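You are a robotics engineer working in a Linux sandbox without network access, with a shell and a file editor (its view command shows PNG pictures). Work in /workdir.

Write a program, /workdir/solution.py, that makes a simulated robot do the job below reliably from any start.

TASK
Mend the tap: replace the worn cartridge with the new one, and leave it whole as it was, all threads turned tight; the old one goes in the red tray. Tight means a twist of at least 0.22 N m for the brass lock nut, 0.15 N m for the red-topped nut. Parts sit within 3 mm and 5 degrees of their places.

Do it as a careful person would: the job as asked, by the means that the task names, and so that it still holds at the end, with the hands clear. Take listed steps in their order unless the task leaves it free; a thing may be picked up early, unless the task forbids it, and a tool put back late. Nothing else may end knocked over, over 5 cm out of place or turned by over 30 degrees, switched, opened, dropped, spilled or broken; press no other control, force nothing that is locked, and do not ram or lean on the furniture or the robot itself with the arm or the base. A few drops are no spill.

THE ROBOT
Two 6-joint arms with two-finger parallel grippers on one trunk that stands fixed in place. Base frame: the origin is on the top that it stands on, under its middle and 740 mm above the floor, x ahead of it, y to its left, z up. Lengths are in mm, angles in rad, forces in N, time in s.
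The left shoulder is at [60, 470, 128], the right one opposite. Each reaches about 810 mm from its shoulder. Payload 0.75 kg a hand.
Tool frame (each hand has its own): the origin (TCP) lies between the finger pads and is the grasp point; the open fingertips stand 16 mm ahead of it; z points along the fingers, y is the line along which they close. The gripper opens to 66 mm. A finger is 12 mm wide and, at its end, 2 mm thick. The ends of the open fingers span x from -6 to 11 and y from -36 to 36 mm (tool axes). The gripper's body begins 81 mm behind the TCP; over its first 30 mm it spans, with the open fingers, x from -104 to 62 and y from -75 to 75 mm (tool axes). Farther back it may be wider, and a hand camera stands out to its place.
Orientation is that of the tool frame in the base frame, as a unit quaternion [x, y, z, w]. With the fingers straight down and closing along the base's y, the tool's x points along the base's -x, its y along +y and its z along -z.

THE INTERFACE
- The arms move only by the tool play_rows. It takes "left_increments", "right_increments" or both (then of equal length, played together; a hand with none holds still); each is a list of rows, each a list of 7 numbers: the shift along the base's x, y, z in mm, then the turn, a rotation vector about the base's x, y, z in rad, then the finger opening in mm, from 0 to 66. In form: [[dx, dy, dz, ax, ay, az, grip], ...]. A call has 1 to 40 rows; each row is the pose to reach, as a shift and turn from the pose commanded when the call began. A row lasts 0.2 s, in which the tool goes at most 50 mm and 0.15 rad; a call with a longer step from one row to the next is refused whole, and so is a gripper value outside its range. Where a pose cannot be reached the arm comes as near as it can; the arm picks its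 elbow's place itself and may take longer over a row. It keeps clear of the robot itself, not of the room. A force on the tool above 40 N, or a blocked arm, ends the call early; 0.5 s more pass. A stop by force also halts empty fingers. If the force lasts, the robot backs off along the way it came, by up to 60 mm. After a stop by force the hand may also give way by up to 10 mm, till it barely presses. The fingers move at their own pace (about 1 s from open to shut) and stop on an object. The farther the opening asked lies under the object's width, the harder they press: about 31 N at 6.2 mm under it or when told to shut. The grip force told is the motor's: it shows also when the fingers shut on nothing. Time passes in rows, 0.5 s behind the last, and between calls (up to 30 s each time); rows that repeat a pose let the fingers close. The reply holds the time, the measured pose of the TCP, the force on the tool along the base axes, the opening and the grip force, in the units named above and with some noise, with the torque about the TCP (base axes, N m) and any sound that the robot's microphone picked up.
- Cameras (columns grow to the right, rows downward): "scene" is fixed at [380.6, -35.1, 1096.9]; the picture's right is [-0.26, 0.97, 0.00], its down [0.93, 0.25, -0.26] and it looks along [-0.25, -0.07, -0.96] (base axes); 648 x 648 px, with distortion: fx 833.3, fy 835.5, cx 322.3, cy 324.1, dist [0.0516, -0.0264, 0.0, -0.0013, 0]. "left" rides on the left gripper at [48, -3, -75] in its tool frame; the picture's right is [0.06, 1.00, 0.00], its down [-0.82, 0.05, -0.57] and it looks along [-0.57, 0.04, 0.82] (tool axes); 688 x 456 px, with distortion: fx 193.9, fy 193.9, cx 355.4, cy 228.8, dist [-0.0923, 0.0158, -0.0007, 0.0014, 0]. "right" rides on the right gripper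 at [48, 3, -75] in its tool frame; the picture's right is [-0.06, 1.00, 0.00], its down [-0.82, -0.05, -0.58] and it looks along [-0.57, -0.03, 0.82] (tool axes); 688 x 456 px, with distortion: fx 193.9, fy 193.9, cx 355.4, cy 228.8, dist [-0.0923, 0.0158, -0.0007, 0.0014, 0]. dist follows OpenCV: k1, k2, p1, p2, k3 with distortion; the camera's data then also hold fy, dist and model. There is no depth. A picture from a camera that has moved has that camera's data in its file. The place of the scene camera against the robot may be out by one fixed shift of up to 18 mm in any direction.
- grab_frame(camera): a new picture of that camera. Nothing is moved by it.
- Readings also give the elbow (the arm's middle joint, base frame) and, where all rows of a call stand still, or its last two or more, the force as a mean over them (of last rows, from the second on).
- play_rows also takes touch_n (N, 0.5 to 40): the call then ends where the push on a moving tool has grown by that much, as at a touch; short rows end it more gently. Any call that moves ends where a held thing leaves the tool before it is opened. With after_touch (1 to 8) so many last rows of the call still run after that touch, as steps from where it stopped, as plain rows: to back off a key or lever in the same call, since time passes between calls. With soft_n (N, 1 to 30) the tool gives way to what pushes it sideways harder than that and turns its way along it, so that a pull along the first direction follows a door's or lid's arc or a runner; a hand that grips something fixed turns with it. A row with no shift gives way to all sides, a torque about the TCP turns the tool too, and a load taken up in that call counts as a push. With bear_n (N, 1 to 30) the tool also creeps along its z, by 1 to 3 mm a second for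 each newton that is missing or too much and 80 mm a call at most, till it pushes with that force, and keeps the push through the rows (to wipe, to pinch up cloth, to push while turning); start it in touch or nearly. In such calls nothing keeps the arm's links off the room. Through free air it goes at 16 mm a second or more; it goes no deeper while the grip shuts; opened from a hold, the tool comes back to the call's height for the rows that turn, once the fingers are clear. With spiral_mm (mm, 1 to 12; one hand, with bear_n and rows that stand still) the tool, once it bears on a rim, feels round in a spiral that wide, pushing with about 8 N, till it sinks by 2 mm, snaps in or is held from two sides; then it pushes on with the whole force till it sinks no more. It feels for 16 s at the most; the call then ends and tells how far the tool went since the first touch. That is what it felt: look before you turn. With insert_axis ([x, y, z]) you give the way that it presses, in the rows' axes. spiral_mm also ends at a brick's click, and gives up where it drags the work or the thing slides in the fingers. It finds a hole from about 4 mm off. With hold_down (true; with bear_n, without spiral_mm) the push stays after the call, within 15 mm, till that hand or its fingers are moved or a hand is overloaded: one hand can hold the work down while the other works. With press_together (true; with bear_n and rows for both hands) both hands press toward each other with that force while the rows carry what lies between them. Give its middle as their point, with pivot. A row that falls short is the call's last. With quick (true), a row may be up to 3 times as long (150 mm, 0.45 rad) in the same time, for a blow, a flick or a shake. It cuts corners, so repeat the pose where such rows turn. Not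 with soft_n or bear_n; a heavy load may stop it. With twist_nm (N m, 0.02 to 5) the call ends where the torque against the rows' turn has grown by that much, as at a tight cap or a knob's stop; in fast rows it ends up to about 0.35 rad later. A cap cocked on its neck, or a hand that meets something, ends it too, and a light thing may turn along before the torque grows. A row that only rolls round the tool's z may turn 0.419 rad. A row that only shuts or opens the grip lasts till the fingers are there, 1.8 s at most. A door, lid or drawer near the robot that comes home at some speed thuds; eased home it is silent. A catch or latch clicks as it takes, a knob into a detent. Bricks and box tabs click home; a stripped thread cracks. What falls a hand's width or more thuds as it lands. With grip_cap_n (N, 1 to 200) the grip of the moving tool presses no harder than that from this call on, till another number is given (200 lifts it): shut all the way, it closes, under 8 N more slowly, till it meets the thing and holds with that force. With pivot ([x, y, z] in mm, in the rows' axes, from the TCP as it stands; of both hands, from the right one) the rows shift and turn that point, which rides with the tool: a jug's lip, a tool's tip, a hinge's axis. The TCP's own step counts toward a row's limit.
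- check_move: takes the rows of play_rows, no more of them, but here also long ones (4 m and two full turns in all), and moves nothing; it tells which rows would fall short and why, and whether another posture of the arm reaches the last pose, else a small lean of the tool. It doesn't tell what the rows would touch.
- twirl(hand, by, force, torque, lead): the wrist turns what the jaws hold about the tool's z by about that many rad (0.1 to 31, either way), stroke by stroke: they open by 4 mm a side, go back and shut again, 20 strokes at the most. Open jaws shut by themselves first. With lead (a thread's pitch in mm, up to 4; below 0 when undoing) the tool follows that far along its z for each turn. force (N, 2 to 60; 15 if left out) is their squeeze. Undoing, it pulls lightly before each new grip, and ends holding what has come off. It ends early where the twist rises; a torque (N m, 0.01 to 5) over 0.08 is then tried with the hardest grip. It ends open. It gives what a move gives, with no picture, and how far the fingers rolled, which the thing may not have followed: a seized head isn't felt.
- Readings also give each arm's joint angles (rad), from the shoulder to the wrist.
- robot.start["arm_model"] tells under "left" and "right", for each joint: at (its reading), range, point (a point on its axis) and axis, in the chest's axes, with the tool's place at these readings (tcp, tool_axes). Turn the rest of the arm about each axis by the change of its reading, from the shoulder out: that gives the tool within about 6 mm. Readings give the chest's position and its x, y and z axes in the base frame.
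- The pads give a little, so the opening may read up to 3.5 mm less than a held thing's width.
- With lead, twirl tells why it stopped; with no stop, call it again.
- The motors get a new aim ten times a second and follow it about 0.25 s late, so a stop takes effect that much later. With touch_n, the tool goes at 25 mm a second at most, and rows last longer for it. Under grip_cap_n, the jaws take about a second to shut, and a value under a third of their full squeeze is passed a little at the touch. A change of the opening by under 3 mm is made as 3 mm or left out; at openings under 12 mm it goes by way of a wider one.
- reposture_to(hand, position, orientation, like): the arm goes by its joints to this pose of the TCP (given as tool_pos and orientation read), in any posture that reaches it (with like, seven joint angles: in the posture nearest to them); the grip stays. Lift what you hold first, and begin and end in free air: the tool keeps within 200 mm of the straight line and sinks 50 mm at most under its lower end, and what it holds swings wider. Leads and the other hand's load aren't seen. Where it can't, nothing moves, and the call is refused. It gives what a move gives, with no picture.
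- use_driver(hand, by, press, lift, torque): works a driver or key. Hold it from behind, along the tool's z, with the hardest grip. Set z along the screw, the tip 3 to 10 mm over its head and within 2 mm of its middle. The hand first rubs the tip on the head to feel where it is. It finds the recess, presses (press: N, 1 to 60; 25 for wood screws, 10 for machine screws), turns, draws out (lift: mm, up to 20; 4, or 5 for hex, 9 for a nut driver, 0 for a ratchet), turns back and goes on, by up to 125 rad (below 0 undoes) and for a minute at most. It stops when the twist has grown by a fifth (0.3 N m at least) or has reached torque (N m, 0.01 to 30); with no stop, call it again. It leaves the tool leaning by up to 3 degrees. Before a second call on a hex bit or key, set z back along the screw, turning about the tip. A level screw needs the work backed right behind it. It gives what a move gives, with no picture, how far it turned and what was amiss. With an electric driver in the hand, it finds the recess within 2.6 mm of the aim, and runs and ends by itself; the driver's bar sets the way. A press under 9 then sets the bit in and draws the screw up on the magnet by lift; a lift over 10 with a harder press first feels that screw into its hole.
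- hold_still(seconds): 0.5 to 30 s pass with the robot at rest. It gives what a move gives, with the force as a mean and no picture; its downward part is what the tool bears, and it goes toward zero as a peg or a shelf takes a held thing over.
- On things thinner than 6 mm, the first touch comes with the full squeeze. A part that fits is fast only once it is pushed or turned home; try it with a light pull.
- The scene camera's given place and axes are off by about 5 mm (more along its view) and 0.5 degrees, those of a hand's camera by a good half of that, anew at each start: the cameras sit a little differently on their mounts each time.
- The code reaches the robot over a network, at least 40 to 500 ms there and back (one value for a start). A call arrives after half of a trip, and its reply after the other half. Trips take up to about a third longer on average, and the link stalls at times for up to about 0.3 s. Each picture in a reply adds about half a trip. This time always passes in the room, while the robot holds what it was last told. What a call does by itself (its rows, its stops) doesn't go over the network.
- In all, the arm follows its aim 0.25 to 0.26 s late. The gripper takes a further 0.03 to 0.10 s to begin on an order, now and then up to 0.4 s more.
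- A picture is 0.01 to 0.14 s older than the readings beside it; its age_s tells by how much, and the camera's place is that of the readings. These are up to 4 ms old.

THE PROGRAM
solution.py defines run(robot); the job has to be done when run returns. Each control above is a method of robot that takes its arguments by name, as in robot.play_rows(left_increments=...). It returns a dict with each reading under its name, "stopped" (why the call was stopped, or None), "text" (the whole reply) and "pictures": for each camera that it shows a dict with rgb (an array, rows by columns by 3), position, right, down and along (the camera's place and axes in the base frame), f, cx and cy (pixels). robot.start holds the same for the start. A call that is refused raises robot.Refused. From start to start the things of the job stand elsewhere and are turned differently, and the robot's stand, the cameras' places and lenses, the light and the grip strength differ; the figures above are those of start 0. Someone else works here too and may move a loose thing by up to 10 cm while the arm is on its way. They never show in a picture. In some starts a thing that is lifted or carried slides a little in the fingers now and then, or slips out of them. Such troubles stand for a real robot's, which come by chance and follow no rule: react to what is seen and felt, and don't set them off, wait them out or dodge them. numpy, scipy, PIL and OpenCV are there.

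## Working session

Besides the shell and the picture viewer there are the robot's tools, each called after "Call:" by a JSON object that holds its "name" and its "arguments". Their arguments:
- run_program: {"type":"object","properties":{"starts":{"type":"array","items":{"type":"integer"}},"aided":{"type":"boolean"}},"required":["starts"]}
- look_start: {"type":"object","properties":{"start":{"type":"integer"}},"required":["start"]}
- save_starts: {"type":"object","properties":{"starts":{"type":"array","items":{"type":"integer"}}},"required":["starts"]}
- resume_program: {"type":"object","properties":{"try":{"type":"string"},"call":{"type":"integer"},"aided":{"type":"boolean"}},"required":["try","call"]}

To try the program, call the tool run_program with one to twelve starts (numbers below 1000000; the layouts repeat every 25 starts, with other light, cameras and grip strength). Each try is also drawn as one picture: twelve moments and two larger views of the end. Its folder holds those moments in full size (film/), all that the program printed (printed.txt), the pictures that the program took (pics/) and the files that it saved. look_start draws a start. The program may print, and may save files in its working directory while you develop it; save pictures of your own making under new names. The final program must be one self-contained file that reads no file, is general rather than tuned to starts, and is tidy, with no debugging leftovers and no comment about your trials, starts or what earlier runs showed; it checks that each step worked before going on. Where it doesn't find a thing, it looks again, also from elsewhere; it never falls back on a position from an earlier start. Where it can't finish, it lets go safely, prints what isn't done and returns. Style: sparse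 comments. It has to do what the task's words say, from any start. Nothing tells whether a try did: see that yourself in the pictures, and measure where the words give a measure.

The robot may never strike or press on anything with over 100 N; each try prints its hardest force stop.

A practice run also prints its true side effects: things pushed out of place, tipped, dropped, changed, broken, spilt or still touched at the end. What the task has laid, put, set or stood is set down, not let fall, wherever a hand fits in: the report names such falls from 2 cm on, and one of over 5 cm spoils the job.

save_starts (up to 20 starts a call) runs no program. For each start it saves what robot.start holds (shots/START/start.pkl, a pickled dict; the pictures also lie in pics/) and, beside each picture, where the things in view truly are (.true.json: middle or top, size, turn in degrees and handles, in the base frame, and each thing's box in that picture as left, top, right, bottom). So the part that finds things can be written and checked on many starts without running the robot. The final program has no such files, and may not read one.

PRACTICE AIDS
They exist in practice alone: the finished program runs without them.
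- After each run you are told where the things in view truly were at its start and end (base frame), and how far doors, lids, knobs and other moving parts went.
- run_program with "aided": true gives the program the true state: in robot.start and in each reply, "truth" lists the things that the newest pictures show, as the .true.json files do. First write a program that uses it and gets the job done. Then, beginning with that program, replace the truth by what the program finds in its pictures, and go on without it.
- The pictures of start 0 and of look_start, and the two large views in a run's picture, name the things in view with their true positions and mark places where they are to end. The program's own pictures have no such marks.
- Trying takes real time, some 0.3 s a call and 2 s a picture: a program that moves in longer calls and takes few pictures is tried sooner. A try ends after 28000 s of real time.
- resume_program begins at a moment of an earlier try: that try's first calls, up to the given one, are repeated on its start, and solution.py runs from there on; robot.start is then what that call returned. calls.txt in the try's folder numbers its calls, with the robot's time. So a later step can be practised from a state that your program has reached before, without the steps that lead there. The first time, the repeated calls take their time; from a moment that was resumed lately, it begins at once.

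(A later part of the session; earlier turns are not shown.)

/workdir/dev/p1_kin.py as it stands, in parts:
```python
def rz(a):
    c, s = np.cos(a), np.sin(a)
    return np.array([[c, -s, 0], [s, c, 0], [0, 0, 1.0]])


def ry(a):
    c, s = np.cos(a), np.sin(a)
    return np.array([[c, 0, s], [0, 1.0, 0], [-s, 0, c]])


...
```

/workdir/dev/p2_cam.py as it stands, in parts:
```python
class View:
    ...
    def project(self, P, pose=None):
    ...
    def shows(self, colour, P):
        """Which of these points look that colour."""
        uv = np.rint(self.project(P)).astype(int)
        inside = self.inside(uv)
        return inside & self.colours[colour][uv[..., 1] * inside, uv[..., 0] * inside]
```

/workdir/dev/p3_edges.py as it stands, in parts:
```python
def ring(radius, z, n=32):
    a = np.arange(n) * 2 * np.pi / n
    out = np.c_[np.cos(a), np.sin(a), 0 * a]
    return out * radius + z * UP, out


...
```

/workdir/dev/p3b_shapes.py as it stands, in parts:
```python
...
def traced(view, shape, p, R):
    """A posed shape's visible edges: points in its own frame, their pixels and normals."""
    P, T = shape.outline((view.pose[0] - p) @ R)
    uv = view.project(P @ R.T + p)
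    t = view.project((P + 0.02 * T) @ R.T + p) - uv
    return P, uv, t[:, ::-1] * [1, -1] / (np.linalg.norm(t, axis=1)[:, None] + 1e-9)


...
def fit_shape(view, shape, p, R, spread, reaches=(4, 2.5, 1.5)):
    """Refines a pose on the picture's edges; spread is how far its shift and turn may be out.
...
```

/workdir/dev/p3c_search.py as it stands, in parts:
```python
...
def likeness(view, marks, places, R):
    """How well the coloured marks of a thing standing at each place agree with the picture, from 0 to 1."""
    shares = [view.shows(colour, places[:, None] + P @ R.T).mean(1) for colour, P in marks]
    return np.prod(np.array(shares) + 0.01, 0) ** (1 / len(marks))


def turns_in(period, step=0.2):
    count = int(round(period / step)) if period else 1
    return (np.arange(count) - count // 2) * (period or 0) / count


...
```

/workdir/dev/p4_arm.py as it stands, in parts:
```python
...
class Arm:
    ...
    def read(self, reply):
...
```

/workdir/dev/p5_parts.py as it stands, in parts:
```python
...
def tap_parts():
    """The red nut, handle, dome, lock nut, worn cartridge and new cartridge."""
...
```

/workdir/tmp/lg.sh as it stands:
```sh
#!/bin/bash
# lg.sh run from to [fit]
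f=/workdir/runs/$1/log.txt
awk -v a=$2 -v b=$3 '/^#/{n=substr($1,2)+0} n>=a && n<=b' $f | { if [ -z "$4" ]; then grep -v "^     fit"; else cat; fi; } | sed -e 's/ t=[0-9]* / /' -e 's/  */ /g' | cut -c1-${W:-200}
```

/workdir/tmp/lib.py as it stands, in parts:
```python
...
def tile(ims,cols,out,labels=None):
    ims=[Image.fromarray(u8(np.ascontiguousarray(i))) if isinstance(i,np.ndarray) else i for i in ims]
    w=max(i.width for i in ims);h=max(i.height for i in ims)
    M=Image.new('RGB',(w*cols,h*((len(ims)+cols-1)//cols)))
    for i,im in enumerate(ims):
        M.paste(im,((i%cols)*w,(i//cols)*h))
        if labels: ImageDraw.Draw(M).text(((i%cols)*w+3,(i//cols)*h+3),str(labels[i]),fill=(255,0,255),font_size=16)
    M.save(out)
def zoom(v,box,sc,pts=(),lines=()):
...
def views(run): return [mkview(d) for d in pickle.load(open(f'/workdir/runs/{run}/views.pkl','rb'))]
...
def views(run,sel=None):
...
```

View /workdir/tmp/a.png

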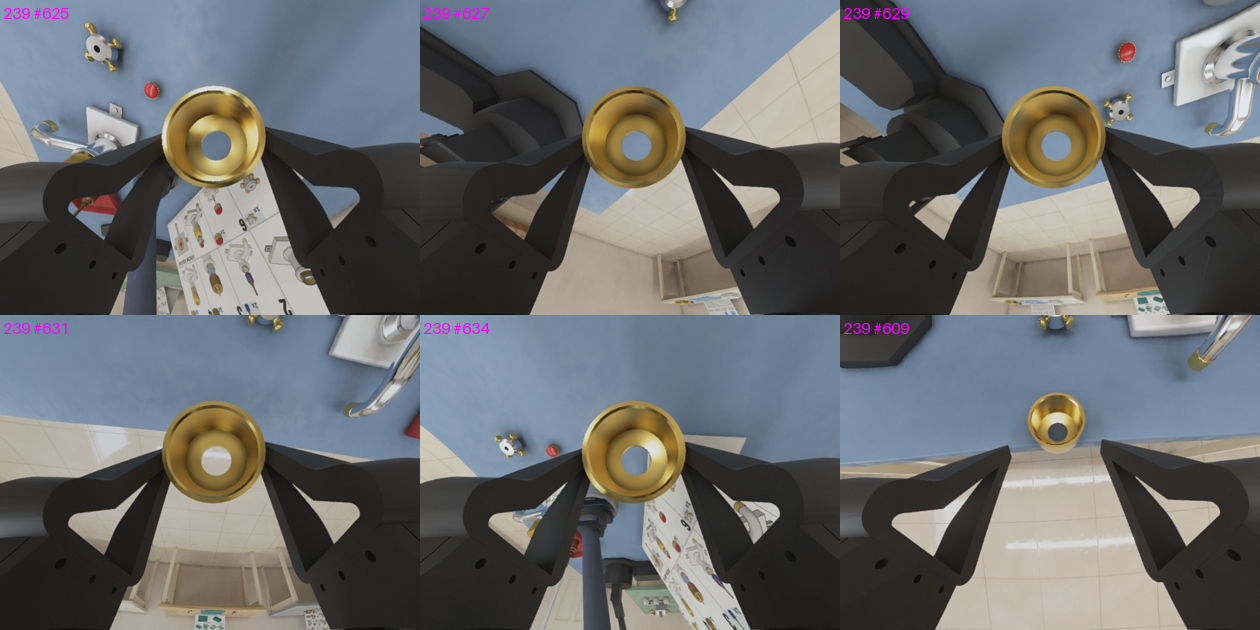

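```bash
cd /workdir; cat > tmp/t2.py <<'E'
exec(open('/workdir/tmp/lib.py').read())
V=views('051_start239',lambda d:d['call'] in (625,627,629,631,634))
ims=[]
for v in V:
    p,R=v.pose
    tcp=p+R@np.linalg.inv(np.array([[-0.06, -0.8168, -0.5738], [0.9982, -0.0493, -0.0343], [0, -0.5749, 0.8182]]))@-np.array([47.6,2.9,-75.1])
    f=(tcp-p)[:2]; f/=np.linalg.norm(f)
    spot=np.r_[tcp[:2]-35*f,0]
    P=ring(29,0,24)[0]+spot
    print(v.call,tcp.round(),spot.round(),v.shows('table',P).mean())
    rgb=v.rgb.copy(); rgb[~v.colours['table']]*=0.4
    ims.append(zoom(rgb,(40,0,648,456),420/608,[(v.project(P),(255,0,0))]))
tile(ims,3,'/workdir/tmp/a.png')
E
python3 tmp/t2.py
```

```text
625 [-166. -174.  171.] [-151. -205.    0.] 0.6666666666666666
627 [  69. -296.  171.] [  46. -269.    0.] 0.6666666666666666
629 [ -32. -260.  171.] [ -64. -247.    0.] 0.6666666666666666
631 [ 158. -212.  170.] [ 123. -216.    0.] 0.6666666666666666
634 [-238. -181.  171.] [-243. -216.    0.] 0.6666666666666666
```

View /workdir/tmp/a.png

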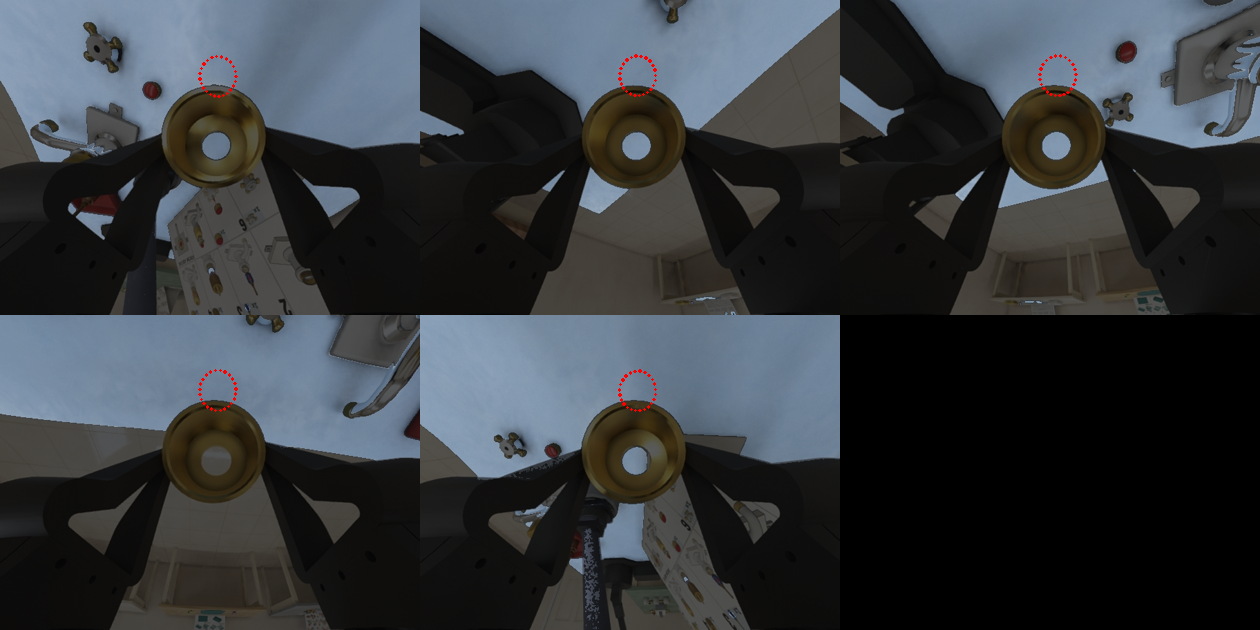

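```bash
cd /workdir; W=150 tmp/lg.sh 051_start247 95 394 | grep -E "see |grip<|release<set_down" | cut -c1-130; echo; W=150 tmp/lg.sh 051_start247 650 1025 | grep -E "see |grip<pick|release<set_down" | cut -c1-130
```

```text
 see red-topped nut 0.79 [-96.7 98.9 -0. ] tilt 3.14 turn 0.00
 see red-topped nut 0.65 [-94.9 98.9 0. ] tilt 3.14 turn 0.00
#117 l fingers<grip<pick p=[-101.9 96.8 18. ] tilt=[32.3 13.8] yaw=-2.73 open=23.2 gf=33 F=[ 0.2 -0.9 3.6] Mz=-0.06 dev=[ 4 9 1 0 
#135 l slack<release<set_down p=[-132.9 155.2 21.5] tilt=[-34.1 -26.4] yaw=-2.49 open=23.2 gf=32 F=[ 0.4 -2.2 -2.1] Mz=-0.03 dev=[
#136 l fingers<release<set_down p=[-132.9 155. 21.6] tilt=[-34.1 -26.5] yaw=-2.49 open=39.2 gf=0 F=[ 0.4 -2.1 -1.2] Mz=0.01 dev=[ 
 see red-topped nut 0.63 [-137.5 153.5 -0. ] tilt 3.14 turn -2.49
 see red-topped nut 0.58 [-138.1 152.5 0. ] tilt 3.14 turn -2.49
#152 l fingers<grip<pick p=[-131.4 158. 16.9] tilt=[-25.3 -24.2] yaw=0.77 open=23.2 gf=32 F=[-0. -1.4 2.6] Mz=0.09 dev=[-1 0 7 -6 
#171 l slack<release<set_down p=[-132.5 155.1 21.8] tilt=[-33.7 -26.4] yaw=-2.48 open=23.2 gf=32 F=[ 3.2 -2.1 -6.7] Mz=-0.07 dev=[
#172 l fingers<release<set_down p=[-132.5 154.1 22.3] tilt=[-33.6 -26.7] yaw=-2.47 open=39.2 gf=0 F=[ 2.6 -3.7 -3.5] Mz=0.01 dev=[
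 see red-topped nut 0.67 [-135.5 155.1 -0. ] tilt 3.14 turn -2.49
 see red-topped nut 0.82 [-135.1 153.8 -0. ] tilt 3.14 turn -2.49
#189 l fingers<grip<pick p=[-130.6 161.2 16.4] tilt=[-25.5 -23.8] yaw=0.75 open=23.2 gf=31 F=[-0. -1.9 1. ] Mz=-0.07 dev=[ 3 2 3 2
#207 l slack<release<set_down p=[-133. 153.6 21.8] tilt=[-33.4 -26.5] yaw=-2.48 open=23.2 gf=32 F=[ 1. -0.4 -0.8] Mz=-0.02 dev=[ 1
#208 l fingers<release<set_down p=[-132.8 152.8 22.3] tilt=[-33.3 -26.9] yaw=-2.47 open=39.2 gf=0 F=[ 2.4 -3.6 -2.1] Mz=-0.01 dev=
 see red-topped nut 0.66 [-135.7 153.3 -0. ] tilt 3.14 turn -2.49
 see red-topped nut 0.58 [-135.8 152.1 -0. ] tilt 3.14 turn -2.49
#223 l fingers<grip<pick p=[-131.3 157.6 17.4] tilt=[-25.5 -23.7] yaw=0.76 open=23.2 gf=32 F=[ 1.4 -0.1 3.3] Mz=-0.12 dev=[ 3 1 13
#241 l slack<release<set_down p=[-130.3 152.3 20.5] tilt=[-33.1 -27. ] yaw=-2.47 open=23.2 gf=32 F=[ 2.2 -0.2 2.2] Mz=-0.04 dev=[ 
#242 l fingers<release<set_down p=[-129.2 152.6 20.1] tilt=[-32.8 -27.1] yaw=-2.47 open=39.2 gf=0 F=[ 2.2 -0.9 -1.3] Mz=-0.13 dev=
 see red-topped nut 0.66 [-133.7 151. -0. ] tilt 3.14 turn -2.49
 see red-topped nut 0.88 [-133.4 150.3 0. ] tilt 3.14 turn -2.49
#259 l fingers<grip<pick p=[-127.2 156.6 16.7] tilt=[-25.3 -24.2] yaw=0.76 open=23.2 gf=32 F=[ 1.6 -2.3 0.5] Mz=-0.15 dev=[ 7 0 5 
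#276 l slack<release<set_down p=[-132.4 156.4 22. ] tilt=[-34.1 -25.5] yaw=-2.50 open=23.2 gf=32 F=[-0.2 -0.5 -3.1] Mz=0.04 dev=[ 
#277 l fingers<release<set_down p=[-133.3 157.9 21.8] tilt=[-34.3 -25. ] yaw=-2.51 open=39.2 gf=0 F=[-1.5 0.3 -4.6] Mz=0.05 dev=[ 
 see red-topped nut 0.63 [-135.6 155.9 -0. ] tilt 3.14 turn -2.49
 see red-topped nut 0.57 [-135.9 154.9 -0. ] tilt 3.14 turn -2.49
#292 l fingers<grip<pick p=[-132.6 161.6 16.6] tilt=[-25.8 -23.9] yaw=0.75 open=23.2 gf=32 F=[-1.2 -1. 2.5] Mz=0.10 dev=[ 2 -2 5 -
#309 l slack<release<set_down p=[-131.4 153.6 20.4] tilt=[-33.6 -26.3] yaw=-2.49 open=23.2 gf=32 F=[-0.4 2.7 3.3] Mz=0.03 dev=[ 1 
#310 l fingers<release<set_down p=[-131.8 153.5 20.3] tilt=[-33.6 -26.4] yaw=-2.49 open=39.2 gf=0 F=[-1.1 1.7 3.3] Mz=0.02 dev=[ 0
 see red-topped nut 0.67 [-134.5 153.1 -0. ] tilt 3.14 turn -2.49
 see red-topped nut 0.84 [-133.9 152.1 -0. ] tilt 3.14 turn -2.49
#328 l fingers<grip<pick p=[-125.3 157.9 16.4] tilt=[-25.2 -24. ] yaw=0.76 open=23.6 gf=33 F=[-0.5 0.2 1.3] Mz=0.05 dev=[ 9 -1 9 1
#346 l slack<release<set_down p=[-132.5 153. 22.9] tilt=[-33.8 -26.6] yaw=-2.49 open=23.2 gf=32 F=[-0.1 -1.3 1.7] Mz=0.05 dev=[-1 
#347 l fingers<release<set_down p=[-132.7 153.1 23.1] tilt=[-33.8 -26.7] yaw=-2.49 open=39.2 gf=0 F=[-0.6 -0.8 1.6] Mz=0.10 dev=[ 
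 see red-topped nut 0.65 [-135.2 153.2 -0. ] tilt 3.14 turn -2.49
 see red-topped nut 0.42
 see red-topped nut 0.86 [-184.2 169. -0. ] tilt 1.57 turn 0.33
 see red-topped nut 0.99 [-184.1 169.4 -0. ] tilt 1.57 turn 0.35
#370 l fingers<grip<pick p=[-177.2 173.9 17.5] tilt=[-33.1 -12. ] yaw=0.35 open=23.2 gf=32 F=[ 0.5 -1. 3.2] Mz=-0.02 dev=[ 6 4 2 -
#389 l slack<release<set_down p=[-104.6 111. 19.6] tilt=[ 41.3 -10. ] yaw=-0.24 open=23.2 gf=32 F=[-1. -0.7 -1.1] Mz=-0.01 dev=[ 0
#390 l fingers<release<set_down p=[-104.6 111. 19.7] tilt=[ 41.2 -10. ] yaw=-0.23 open=39.2 gf=0 F=[-1.3 -2.1 -1.7] Mz=0.00 dev=[ 
 see red-topped nut 0.84 [-103.2 110.7 -0. ] tilt 0.00 turn -0.24

 see lock nut 0.95 [-216.6 164.4 -0. ] tilt 1.57 turn 0.56
 see lock nut 0.92 [-216.1 163.6 -0.1] tilt 1.57 turn 0.56
#670 l fingers<grip<pick p=[-217. 163.8 31.8] tilt=[0.1 0.3] yaw=-1.01 open=22.4 gf=32 F=[-1. -1.4 2.8] Mz=0.07 dev=[-2 3 5 -3 -1 
 see lock nut 0.65 [-210.6 170.5 -0.1] tilt 1.57 turn 0.57
 see lock nut 0.67 [-210.2 170.5 -0.1] tilt 1.57 turn 0.56
#689 l fingers<grip<pick p=[-208.8 172.5 31.2] tilt=[0.3 0.5] yaw=0.56 open=45.6 gf=32 F=[-1.4 -0.8 5.2] Mz=0.05 dev=[-8 -1 8 0 -5
#698 l slack<release<set_down p=[-258.7 257.8 31.3] tilt=[ 0.2 -0.1] yaw=-0.98 open=45.6 gf=32 F=[0.6 0.4 3.7] Mz=-0.01 dev=[-1 -3
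#699 l fingers<release<set_down p=[-259.3 258.2 31.4] tilt=[-0. -0.1] yaw=-0.98 open=62.4 gf=0 F=[-1.1 0.1 0.6] Mz=0.08 dev=[-2 -2
 see lock nut 0.75 [-260.3 260.4 -0.1] tilt 1.57 turn -0.98
 see lock nut 0.76 [-265.2 266.9 -0.1] tilt 1.57 turn 2.15
 see lock nut 0.67 [-264.7 266.6 -0.1] tilt 1.57 turn 2.16
#721 l fingers<grip<pick p=[-263.7 264.2 32.5] tilt=[0. 0.1] yaw=-0.98 open=45.6 gf=32 F=[0.4 1.2 3.6] Mz=-0.11 dev=[-3 3 8 -3 0 8
#734 l slack<release<set_down p=[-50.3 130.7 31.9] tilt=[-0.4 0.1] yaw=1.27 open=45.6 gf=32 F=[-0.1 3.4 -0.3] Mz=0.03 dev=[ 0 -1 0
#735 l fingers<release<set_down p=[-50.4 130. 31.6] tilt=[-0.3 -0.2] yaw=1.27 open=62.8 gf=0 F=[0.4 1.6 0.3] Mz=-0.05 dev=[ 0 -2 -
 see lock nut 0.64 [-51.9 130.4 -0.1] tilt 1.57 turn 4.41
 see lock nut 0.60 [-52. 129.9 -0.1] tilt 1.57 turn -1.87
#749 l fingers<grip<pick p=[-51.6 133.7 32.1] tilt=[0.1 0.3] yaw=1.27 open=45.6 gf=32 F=[-0.9 0.8 3. ] Mz=0.04 dev=[-7 7 1 3 -1 -5
#762 l slack<release<set_down p=[-48.3 131. 31.2] tilt=[-0.1 -0.3] yaw=1.26 open=45.6 gf=32 F=[-0.4 -0.9 3.8] Mz=0.00 dev=[ 0 -3 0
#763 l fingers<release<set_down p=[-48.3 129.8 31.2] tilt=[-0. -0.7] yaw=1.26 open=62.4 gf=0 F=[-0.7 -1.5 1.9] Mz=0.06 dev=[ 0 -2 
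 see lock nut 0.61 [-50.5 128.8 -0.1] tilt 1.57 turn -1.88
 see lock nut 0.64 [-48. 135.8 -0.1] tilt 1.57 turn -5.02
#777 l fingers<grip<pick p=[-48.3 133.9 32.4] tilt=[0.1 0.1] yaw=-1.89 open=45.6 gf=32 F=[-0.3 0.9 4.2] Mz=-0.14 dev=[-5 3 8 3 1 0
#791 l slack<release<set_down p=[-49.5 130.4 32.4] tilt=[-0.1 -0.2] yaw=1.26 open=45.6 gf=32 F=[-1.2 2. 0.5] Mz=0.08 dev=[ 0 -3 -1
#792 l fingers<release<set_down p=[-49.5 129.7 32.3] tilt=[-0.2 -0.4] yaw=1.27 open=62.4 gf=0 F=[-1.3 1.6 0.6] Mz=0.06 dev=[ 1 -2 
 see lock nut 0.79 [-49.2 135.9 -0.1] tilt 1.57 turn 7.55
 see lock nut 0.64 [-48.7 135.9 -0.1] tilt 1.57 turn 1.27
#806 l fingers<grip<pick p=[-49.2 134.7 31.2] tilt=[0.1 0.3] yaw=-1.87 open=45.6 gf=32 F=[ 0. -1.8 3.8] Mz=-0.05 dev=[-6 2 4 3 2 -
#820 l slack<release<set_down p=[-49.4 128.4 31.4] tilt=[-0.1 -0.5] yaw=1.26 open=45.6 gf=32 F=[ 0.1 -1.2 -2.4] Mz=0.01 dev=[ 2 -4
#821 l fingers<release<set_down p=[-49.4 128.6 31.4] tilt=[-0.1 -0.5] yaw=1.26 open=62.8 gf=0 F=[-0.3 -0.9 -2.7] Mz=0.01 dev=[ 2 -
 see lock nut 0.63 [-51.2 127.3 -0.1] tilt 1.57 turn 4.40
 see lock nut 0.61 [-51.1 127.5 -0.1] tilt 1.57 turn -1.88
#834 l fingers<grip<pick p=[-51.1 129.9 31.9] tilt=[0. 0.1] yaw=1.26 open=45.6 gf=32 F=[1.2 0.4 3.7] Mz=-0.04 dev=[3 6 1 0 3 3] 
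#846 l slack<release<set_down p=[-49.8 133.3 31.8] tilt=[-0.1 0.7] yaw=1.27 open=45.6 gf=32 F=[ 0.4 -3.4 -3.5] Mz=-0.03 dev=[ 0 -3
#847 l fingers<release<set_down p=[-49.6 133.5 31.8] tilt=[-0.1 0.7] yaw=1.27 open=62.8 gf=0 F=[ 0.4 -3.5 -2.8] Mz=-0.04 dev=[ 0 -
 see lock nut 0.62 [-51.7 131.8 -0.1] tilt 1.57 turn -1.88
 see lock nut 0.60 [-49. 138.9 -0.1] tilt 1.57 turn -5.02
 see lock nut 1.02 [-48.7 139.1 -0.1] tilt 1.57 turn 1.27
#866 l fingers<grip<pick p=[-49.7 135.2 29.9] tilt=[ 5.6 18. ] yaw=-1.87 open=45.6 gf=32 F=[-0.8 -2.1 3.9] Mz=-0.01 dev=[-5 2 3 2 
#881 l slack<release<set_down p=[-188.8 209.4 30. ] tilt=[-19.5 -0.4] yaw=0.01 open=45.6 gf=32 F=[-1.8 -3.2 -1.3] Mz=0.04 dev=[ 0 
#882 l fingers<release<set_down p=[-188.6 210.2 30.2] tilt=[-19.4 -0.3] yaw=0.01 open=62.4 gf=0 F=[-0.1 -0.3 -1.6] Mz=-0.03 dev=[-
 see lock nut 0.77 [-187.5 210.5 -0.1] tilt 1.57 turn 6.28
 see lock nut 0.92 [-187.3 210.2 -0.1] tilt 1.57 turn 0.00
#897 l fingers<grip<pick p=[-184.6 210.9 31.3] tilt=[0.1 0.3] yaw=0.01 open=45.6 gf=32 F=[-0.5 0.2 3.1] Mz=-0.15 dev=[-4 1 4 0 2 2
#906 l slack<release<set_down p=[-259.7 257.4 31.3] tilt=[-0.2 0. ] yaw=-0.98 open=45.6 gf=32 F=[1.7 2.1 2.2] Mz=0.08 dev=[-1 -2 -
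#907 l fingers<release<set_down p=[-260.2 257.2 31.5] tilt=[-0.3 0.1] yaw=-0.98 open=62.4 gf=0 F=[1. 2.1 1.6] Mz=0.03 dev=[ 0 -2 0
 see lock nut 0.94 [-261.1 259.2 -0.1] tilt 1.57 turn -0.98
 see lock nut 0.86 [-262. 259.2 -0. ] tilt 1.57 turn -0.98
#922 l fingers<grip<pick p=[-258. 254. 28.7] tilt=[-19.5 29.3] yaw=-0.99 open=45.6 gf=32 F=[ 0.6 -0.9 2.3] Mz=-0.06 dev=[ 4 4 3 -1
#937 l slack<release<set_down p=[-172.7 190. 26.8] tilt=[ 22.8 -36.1] yaw=-1.01 open=45.6 gf=32 F=[-2.1 -1. -1. ] Mz=0.06 dev=[ 1 
#938 l fingers<release<set_down p=[-173.7 190.2 26.3] tilt=[ 22.6 -36.1] yaw=-1.01 open=62.4 gf=0 F=[-4. -1.1 -3.6] Mz=0.00 dev=[ 
 see lock nut 0.60 [-173.4 188.4 -0.1] tilt 0.00 turn -0.99
 see lock nut 0.83 [-173. 188.2 -0.2] tilt 0.00 turn -0.99
#950 l fingers<grip<pick p=[-172.5 189.2 27.1] tilt=[0.1 0.1] yaw=0.51 open=45.6 gf=32 F=[-1.1 0.2 6.5] Mz=0.04 dev=[-6 9 1 0 1 -4
```

```bash
cd /workdir; cat > tmp/t3.py <<'E'
exec(open('/workdir/tmp/lib.py').read())
import time
parts=dict(zip('red handle dome lock worn new'.split(),tap_parts()))
cases=[('037_start202',240,'lock',5,144,53),('037_start206',226,'lock',4.5,144,53),('051_start240',152,'dome',12.5,141,32),('051_start242',126,'handle',7.2,171,35),('051_start237',318,'new',28.2,102,93),('037_start202',633,'worn',28.6,101,94)]
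ims=[];lab=[]
for run,call,name,r,z,tilt in cases:
    v=views(run,lambda d:d['call']==call)[0]; part=parts[name]; t=np.radians(tilt); res=[]
    for sgn in (1,-1):
        foot=np.array([sgn*r,0,z])-ry(t)[:,2]*part.shape.height/2
        for turn in turns_in(2*np.pi):
          for spin in turns_in(part.period,0.4):
            p,R,share=fit_shape(v,part.shape,rz(turn)@foot,rz(turn)@ry(t)@rz(spin),[2,2,2,0.1,0.1,0.1 if part.period else 1e-3])
            like=likeness(v,part.marks,p[None],R)[0]
            res.append((share*like**0.5,share,like,sgn,turn,spin,p,R,foot))
    res.sort(key=lambda x:-x[0])
    print(run,name)
    for x in res[:3]: 
        p,R=x[6:8]; tn=np.arctan2(R[1,2],R[0,2])
        print('   %.2f share %.2f like %.2f sgn %d turn %.2f spin %.2f'%x[:6],'foot in lean frame',(p@rz(tn)).round(1),'tilt %.2f'%np.arccos(R[2,2]),'start',x[8].round(1),'centre',(p+R[:,2]*part.shape.height/2).round(1))
    p,R=res[0][6:8]
    ims.append(zoom(v,(200,20,520,260),1.31,[(traced(v,part.shape,p,R)[1],(255,0,255))])); lab.append(run+name)
tile(ims,3,'/workdir/tmp/a.png',lab)
E
time python3 tmp/t3.py
```

```text
037_start202 lock
   0.86 share 0.86 like 1.01 sgn 1 turn -1.62 spin 0.00 foot in lean frame [ -7.   -0.3 135.2] tilt 0.93 start [ -6.5   0.  135.3] centre [ -1.5  -4.4 143.8]
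   0.86 share 0.85 like 1.01 sgn 1 turn -1.82 spin 0.00 foot in lean frame [ -7.   -0.2 135.2] tilt 0.93 start [ -6.5   0.  135.3] centre [ -1.4  -4.4 143.8]
   0.85 share 0.85 like 1.01 sgn 1 turn -2.03 spin 0.00 foot in lean frame [ -7.    0.  134.9] tilt 0.93 start [ -6.5   0.  135.3] centre [ -1.2  -4.5 143.5]
037_start206 lock
   0.62 share 0.94 like 0.43 sgn 1 turn -0.41 spin 0.00 foot in lean frame [ -7.1  -0.1 136. ] tilt 0.93 start [ -7.    0.  135.3] centre [  4.   -1.8 144.7]
   0.54 share 0.92 like 0.34 sgn 1 turn -0.61 spin 0.00 foot in lean frame [ -7.1  -0.  136. ] tilt 0.93 start [ -7.    0.  135.3] centre [  4.   -1.9 144.7]
   0.30 share 0.30 like 1.01 sgn -1 turn -0.41 spin 0.00 foot in lean frame [-13.9  -0.5 133.3] tilt 0.86 start [-16.    0.  135.3] centre [ -2.8   0.8 142.7]
051_start240 dome
   0.89 share 0.89 like 0.99 sgn 1 turn -1.22 spin 0.00 foot in lean frame [  0.9  -0.6 124.2] tilt 0.57 start [  1.4   0.  123.3] centre [  5.4 -10.9 141.8]
   0.89 share 0.90 like 0.97 sgn 1 turn -1.01 spin 0.00 foot in lean frame [  0.9  -0.6 124.2] tilt 0.57 start [  1.4   0.  123.3] centre [  5.4 -10.9 141.9]
   0.46 share 0.46 like 0.97 sgn 1 turn -0.81 spin 0.00 foot in lean frame [  0.8  -1.2 123.9] tilt 0.58 start [  1.4   0.  123.3] centre [  6.6 -10.4 141.3]
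051_start242 handle
   0.71 share 0.71 like 1.01 sgn 1 turn -2.63 spin -0.39 foot in lean frame [ -0.3  -0.1 160.9] tilt 0.63 start [ -0.8   0.  159.5] centre [ -6.4  -4.7 172.2]
   0.50 share 0.50 like 1.01 sgn 1 turn -2.43 spin -0.79 foot in lean frame [ -0.2  -0.6 160.4] tilt 0.62 start [ -0.8   0.  159.5] centre [ -6.5  -4.7 171.8]
   0.39 share 0.46 like 0.72 sgn 1 turn -2.43 spin -0.39 foot in lean frame [ -0.2  -0.7 160.6] tilt 0.62 start [ -0.8   0.  159.5] centre [ -6.5  -4.6 171.9]
051_start237 new
   0.84 share 0.83 like 1.01 sgn 1 turn 2.63 spin 0.00 foot in lean frame [-15.7   0.2 105.1] tilt 1.73 start [-15.7   0.  104.3] centre [-24.6  12.8  98.2]
   0.28 share 0.35 like 0.64 sgn 1 turn 2.84 spin 0.00 foot in lean frame [-17.   -0.5 103.7] tilt 1.74 start [-15.7   0.  104.3] centre [-25.    8.4  96.1]
   0.25 share 0.31 like 0.64 sgn 1 turn 2.43 spin 0.00 foot in lean frame [-16.3   0.4 103.7] tilt 1.68 start [-15.7   0.  104.3] centre [-21.1  17.6  98.8]
037_start202 worn
   0.41 share 0.44 like 0.88 sgn 1 turn 2.63 spin 0.00 foot in lean frame [-16.2   1.1 105. ] tilt 1.75 start [-15.3   0.  104.1] centre [-24.5  11.7  97.2]
   0.24 share 0.33 like 0.53 sgn 1 turn 2.84 spin 0.00 foot in lean frame [-15.8   0.9 103.9] tilt 1.65 start [-15.3   0.  104.1] centre [-27.    7.6 100.4]
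   0.19 share 0.29 like 0.42 sgn -1 turn -0.41 spin 0.00 foot in lean frame [-72.5   1.1 105.2] tilt 1.60 start [-72.5   0.  104.1] centre [-25.8  12.2 104. ]
real	0m6.507s
user	0m6.383s
sys	0m0.106s
```

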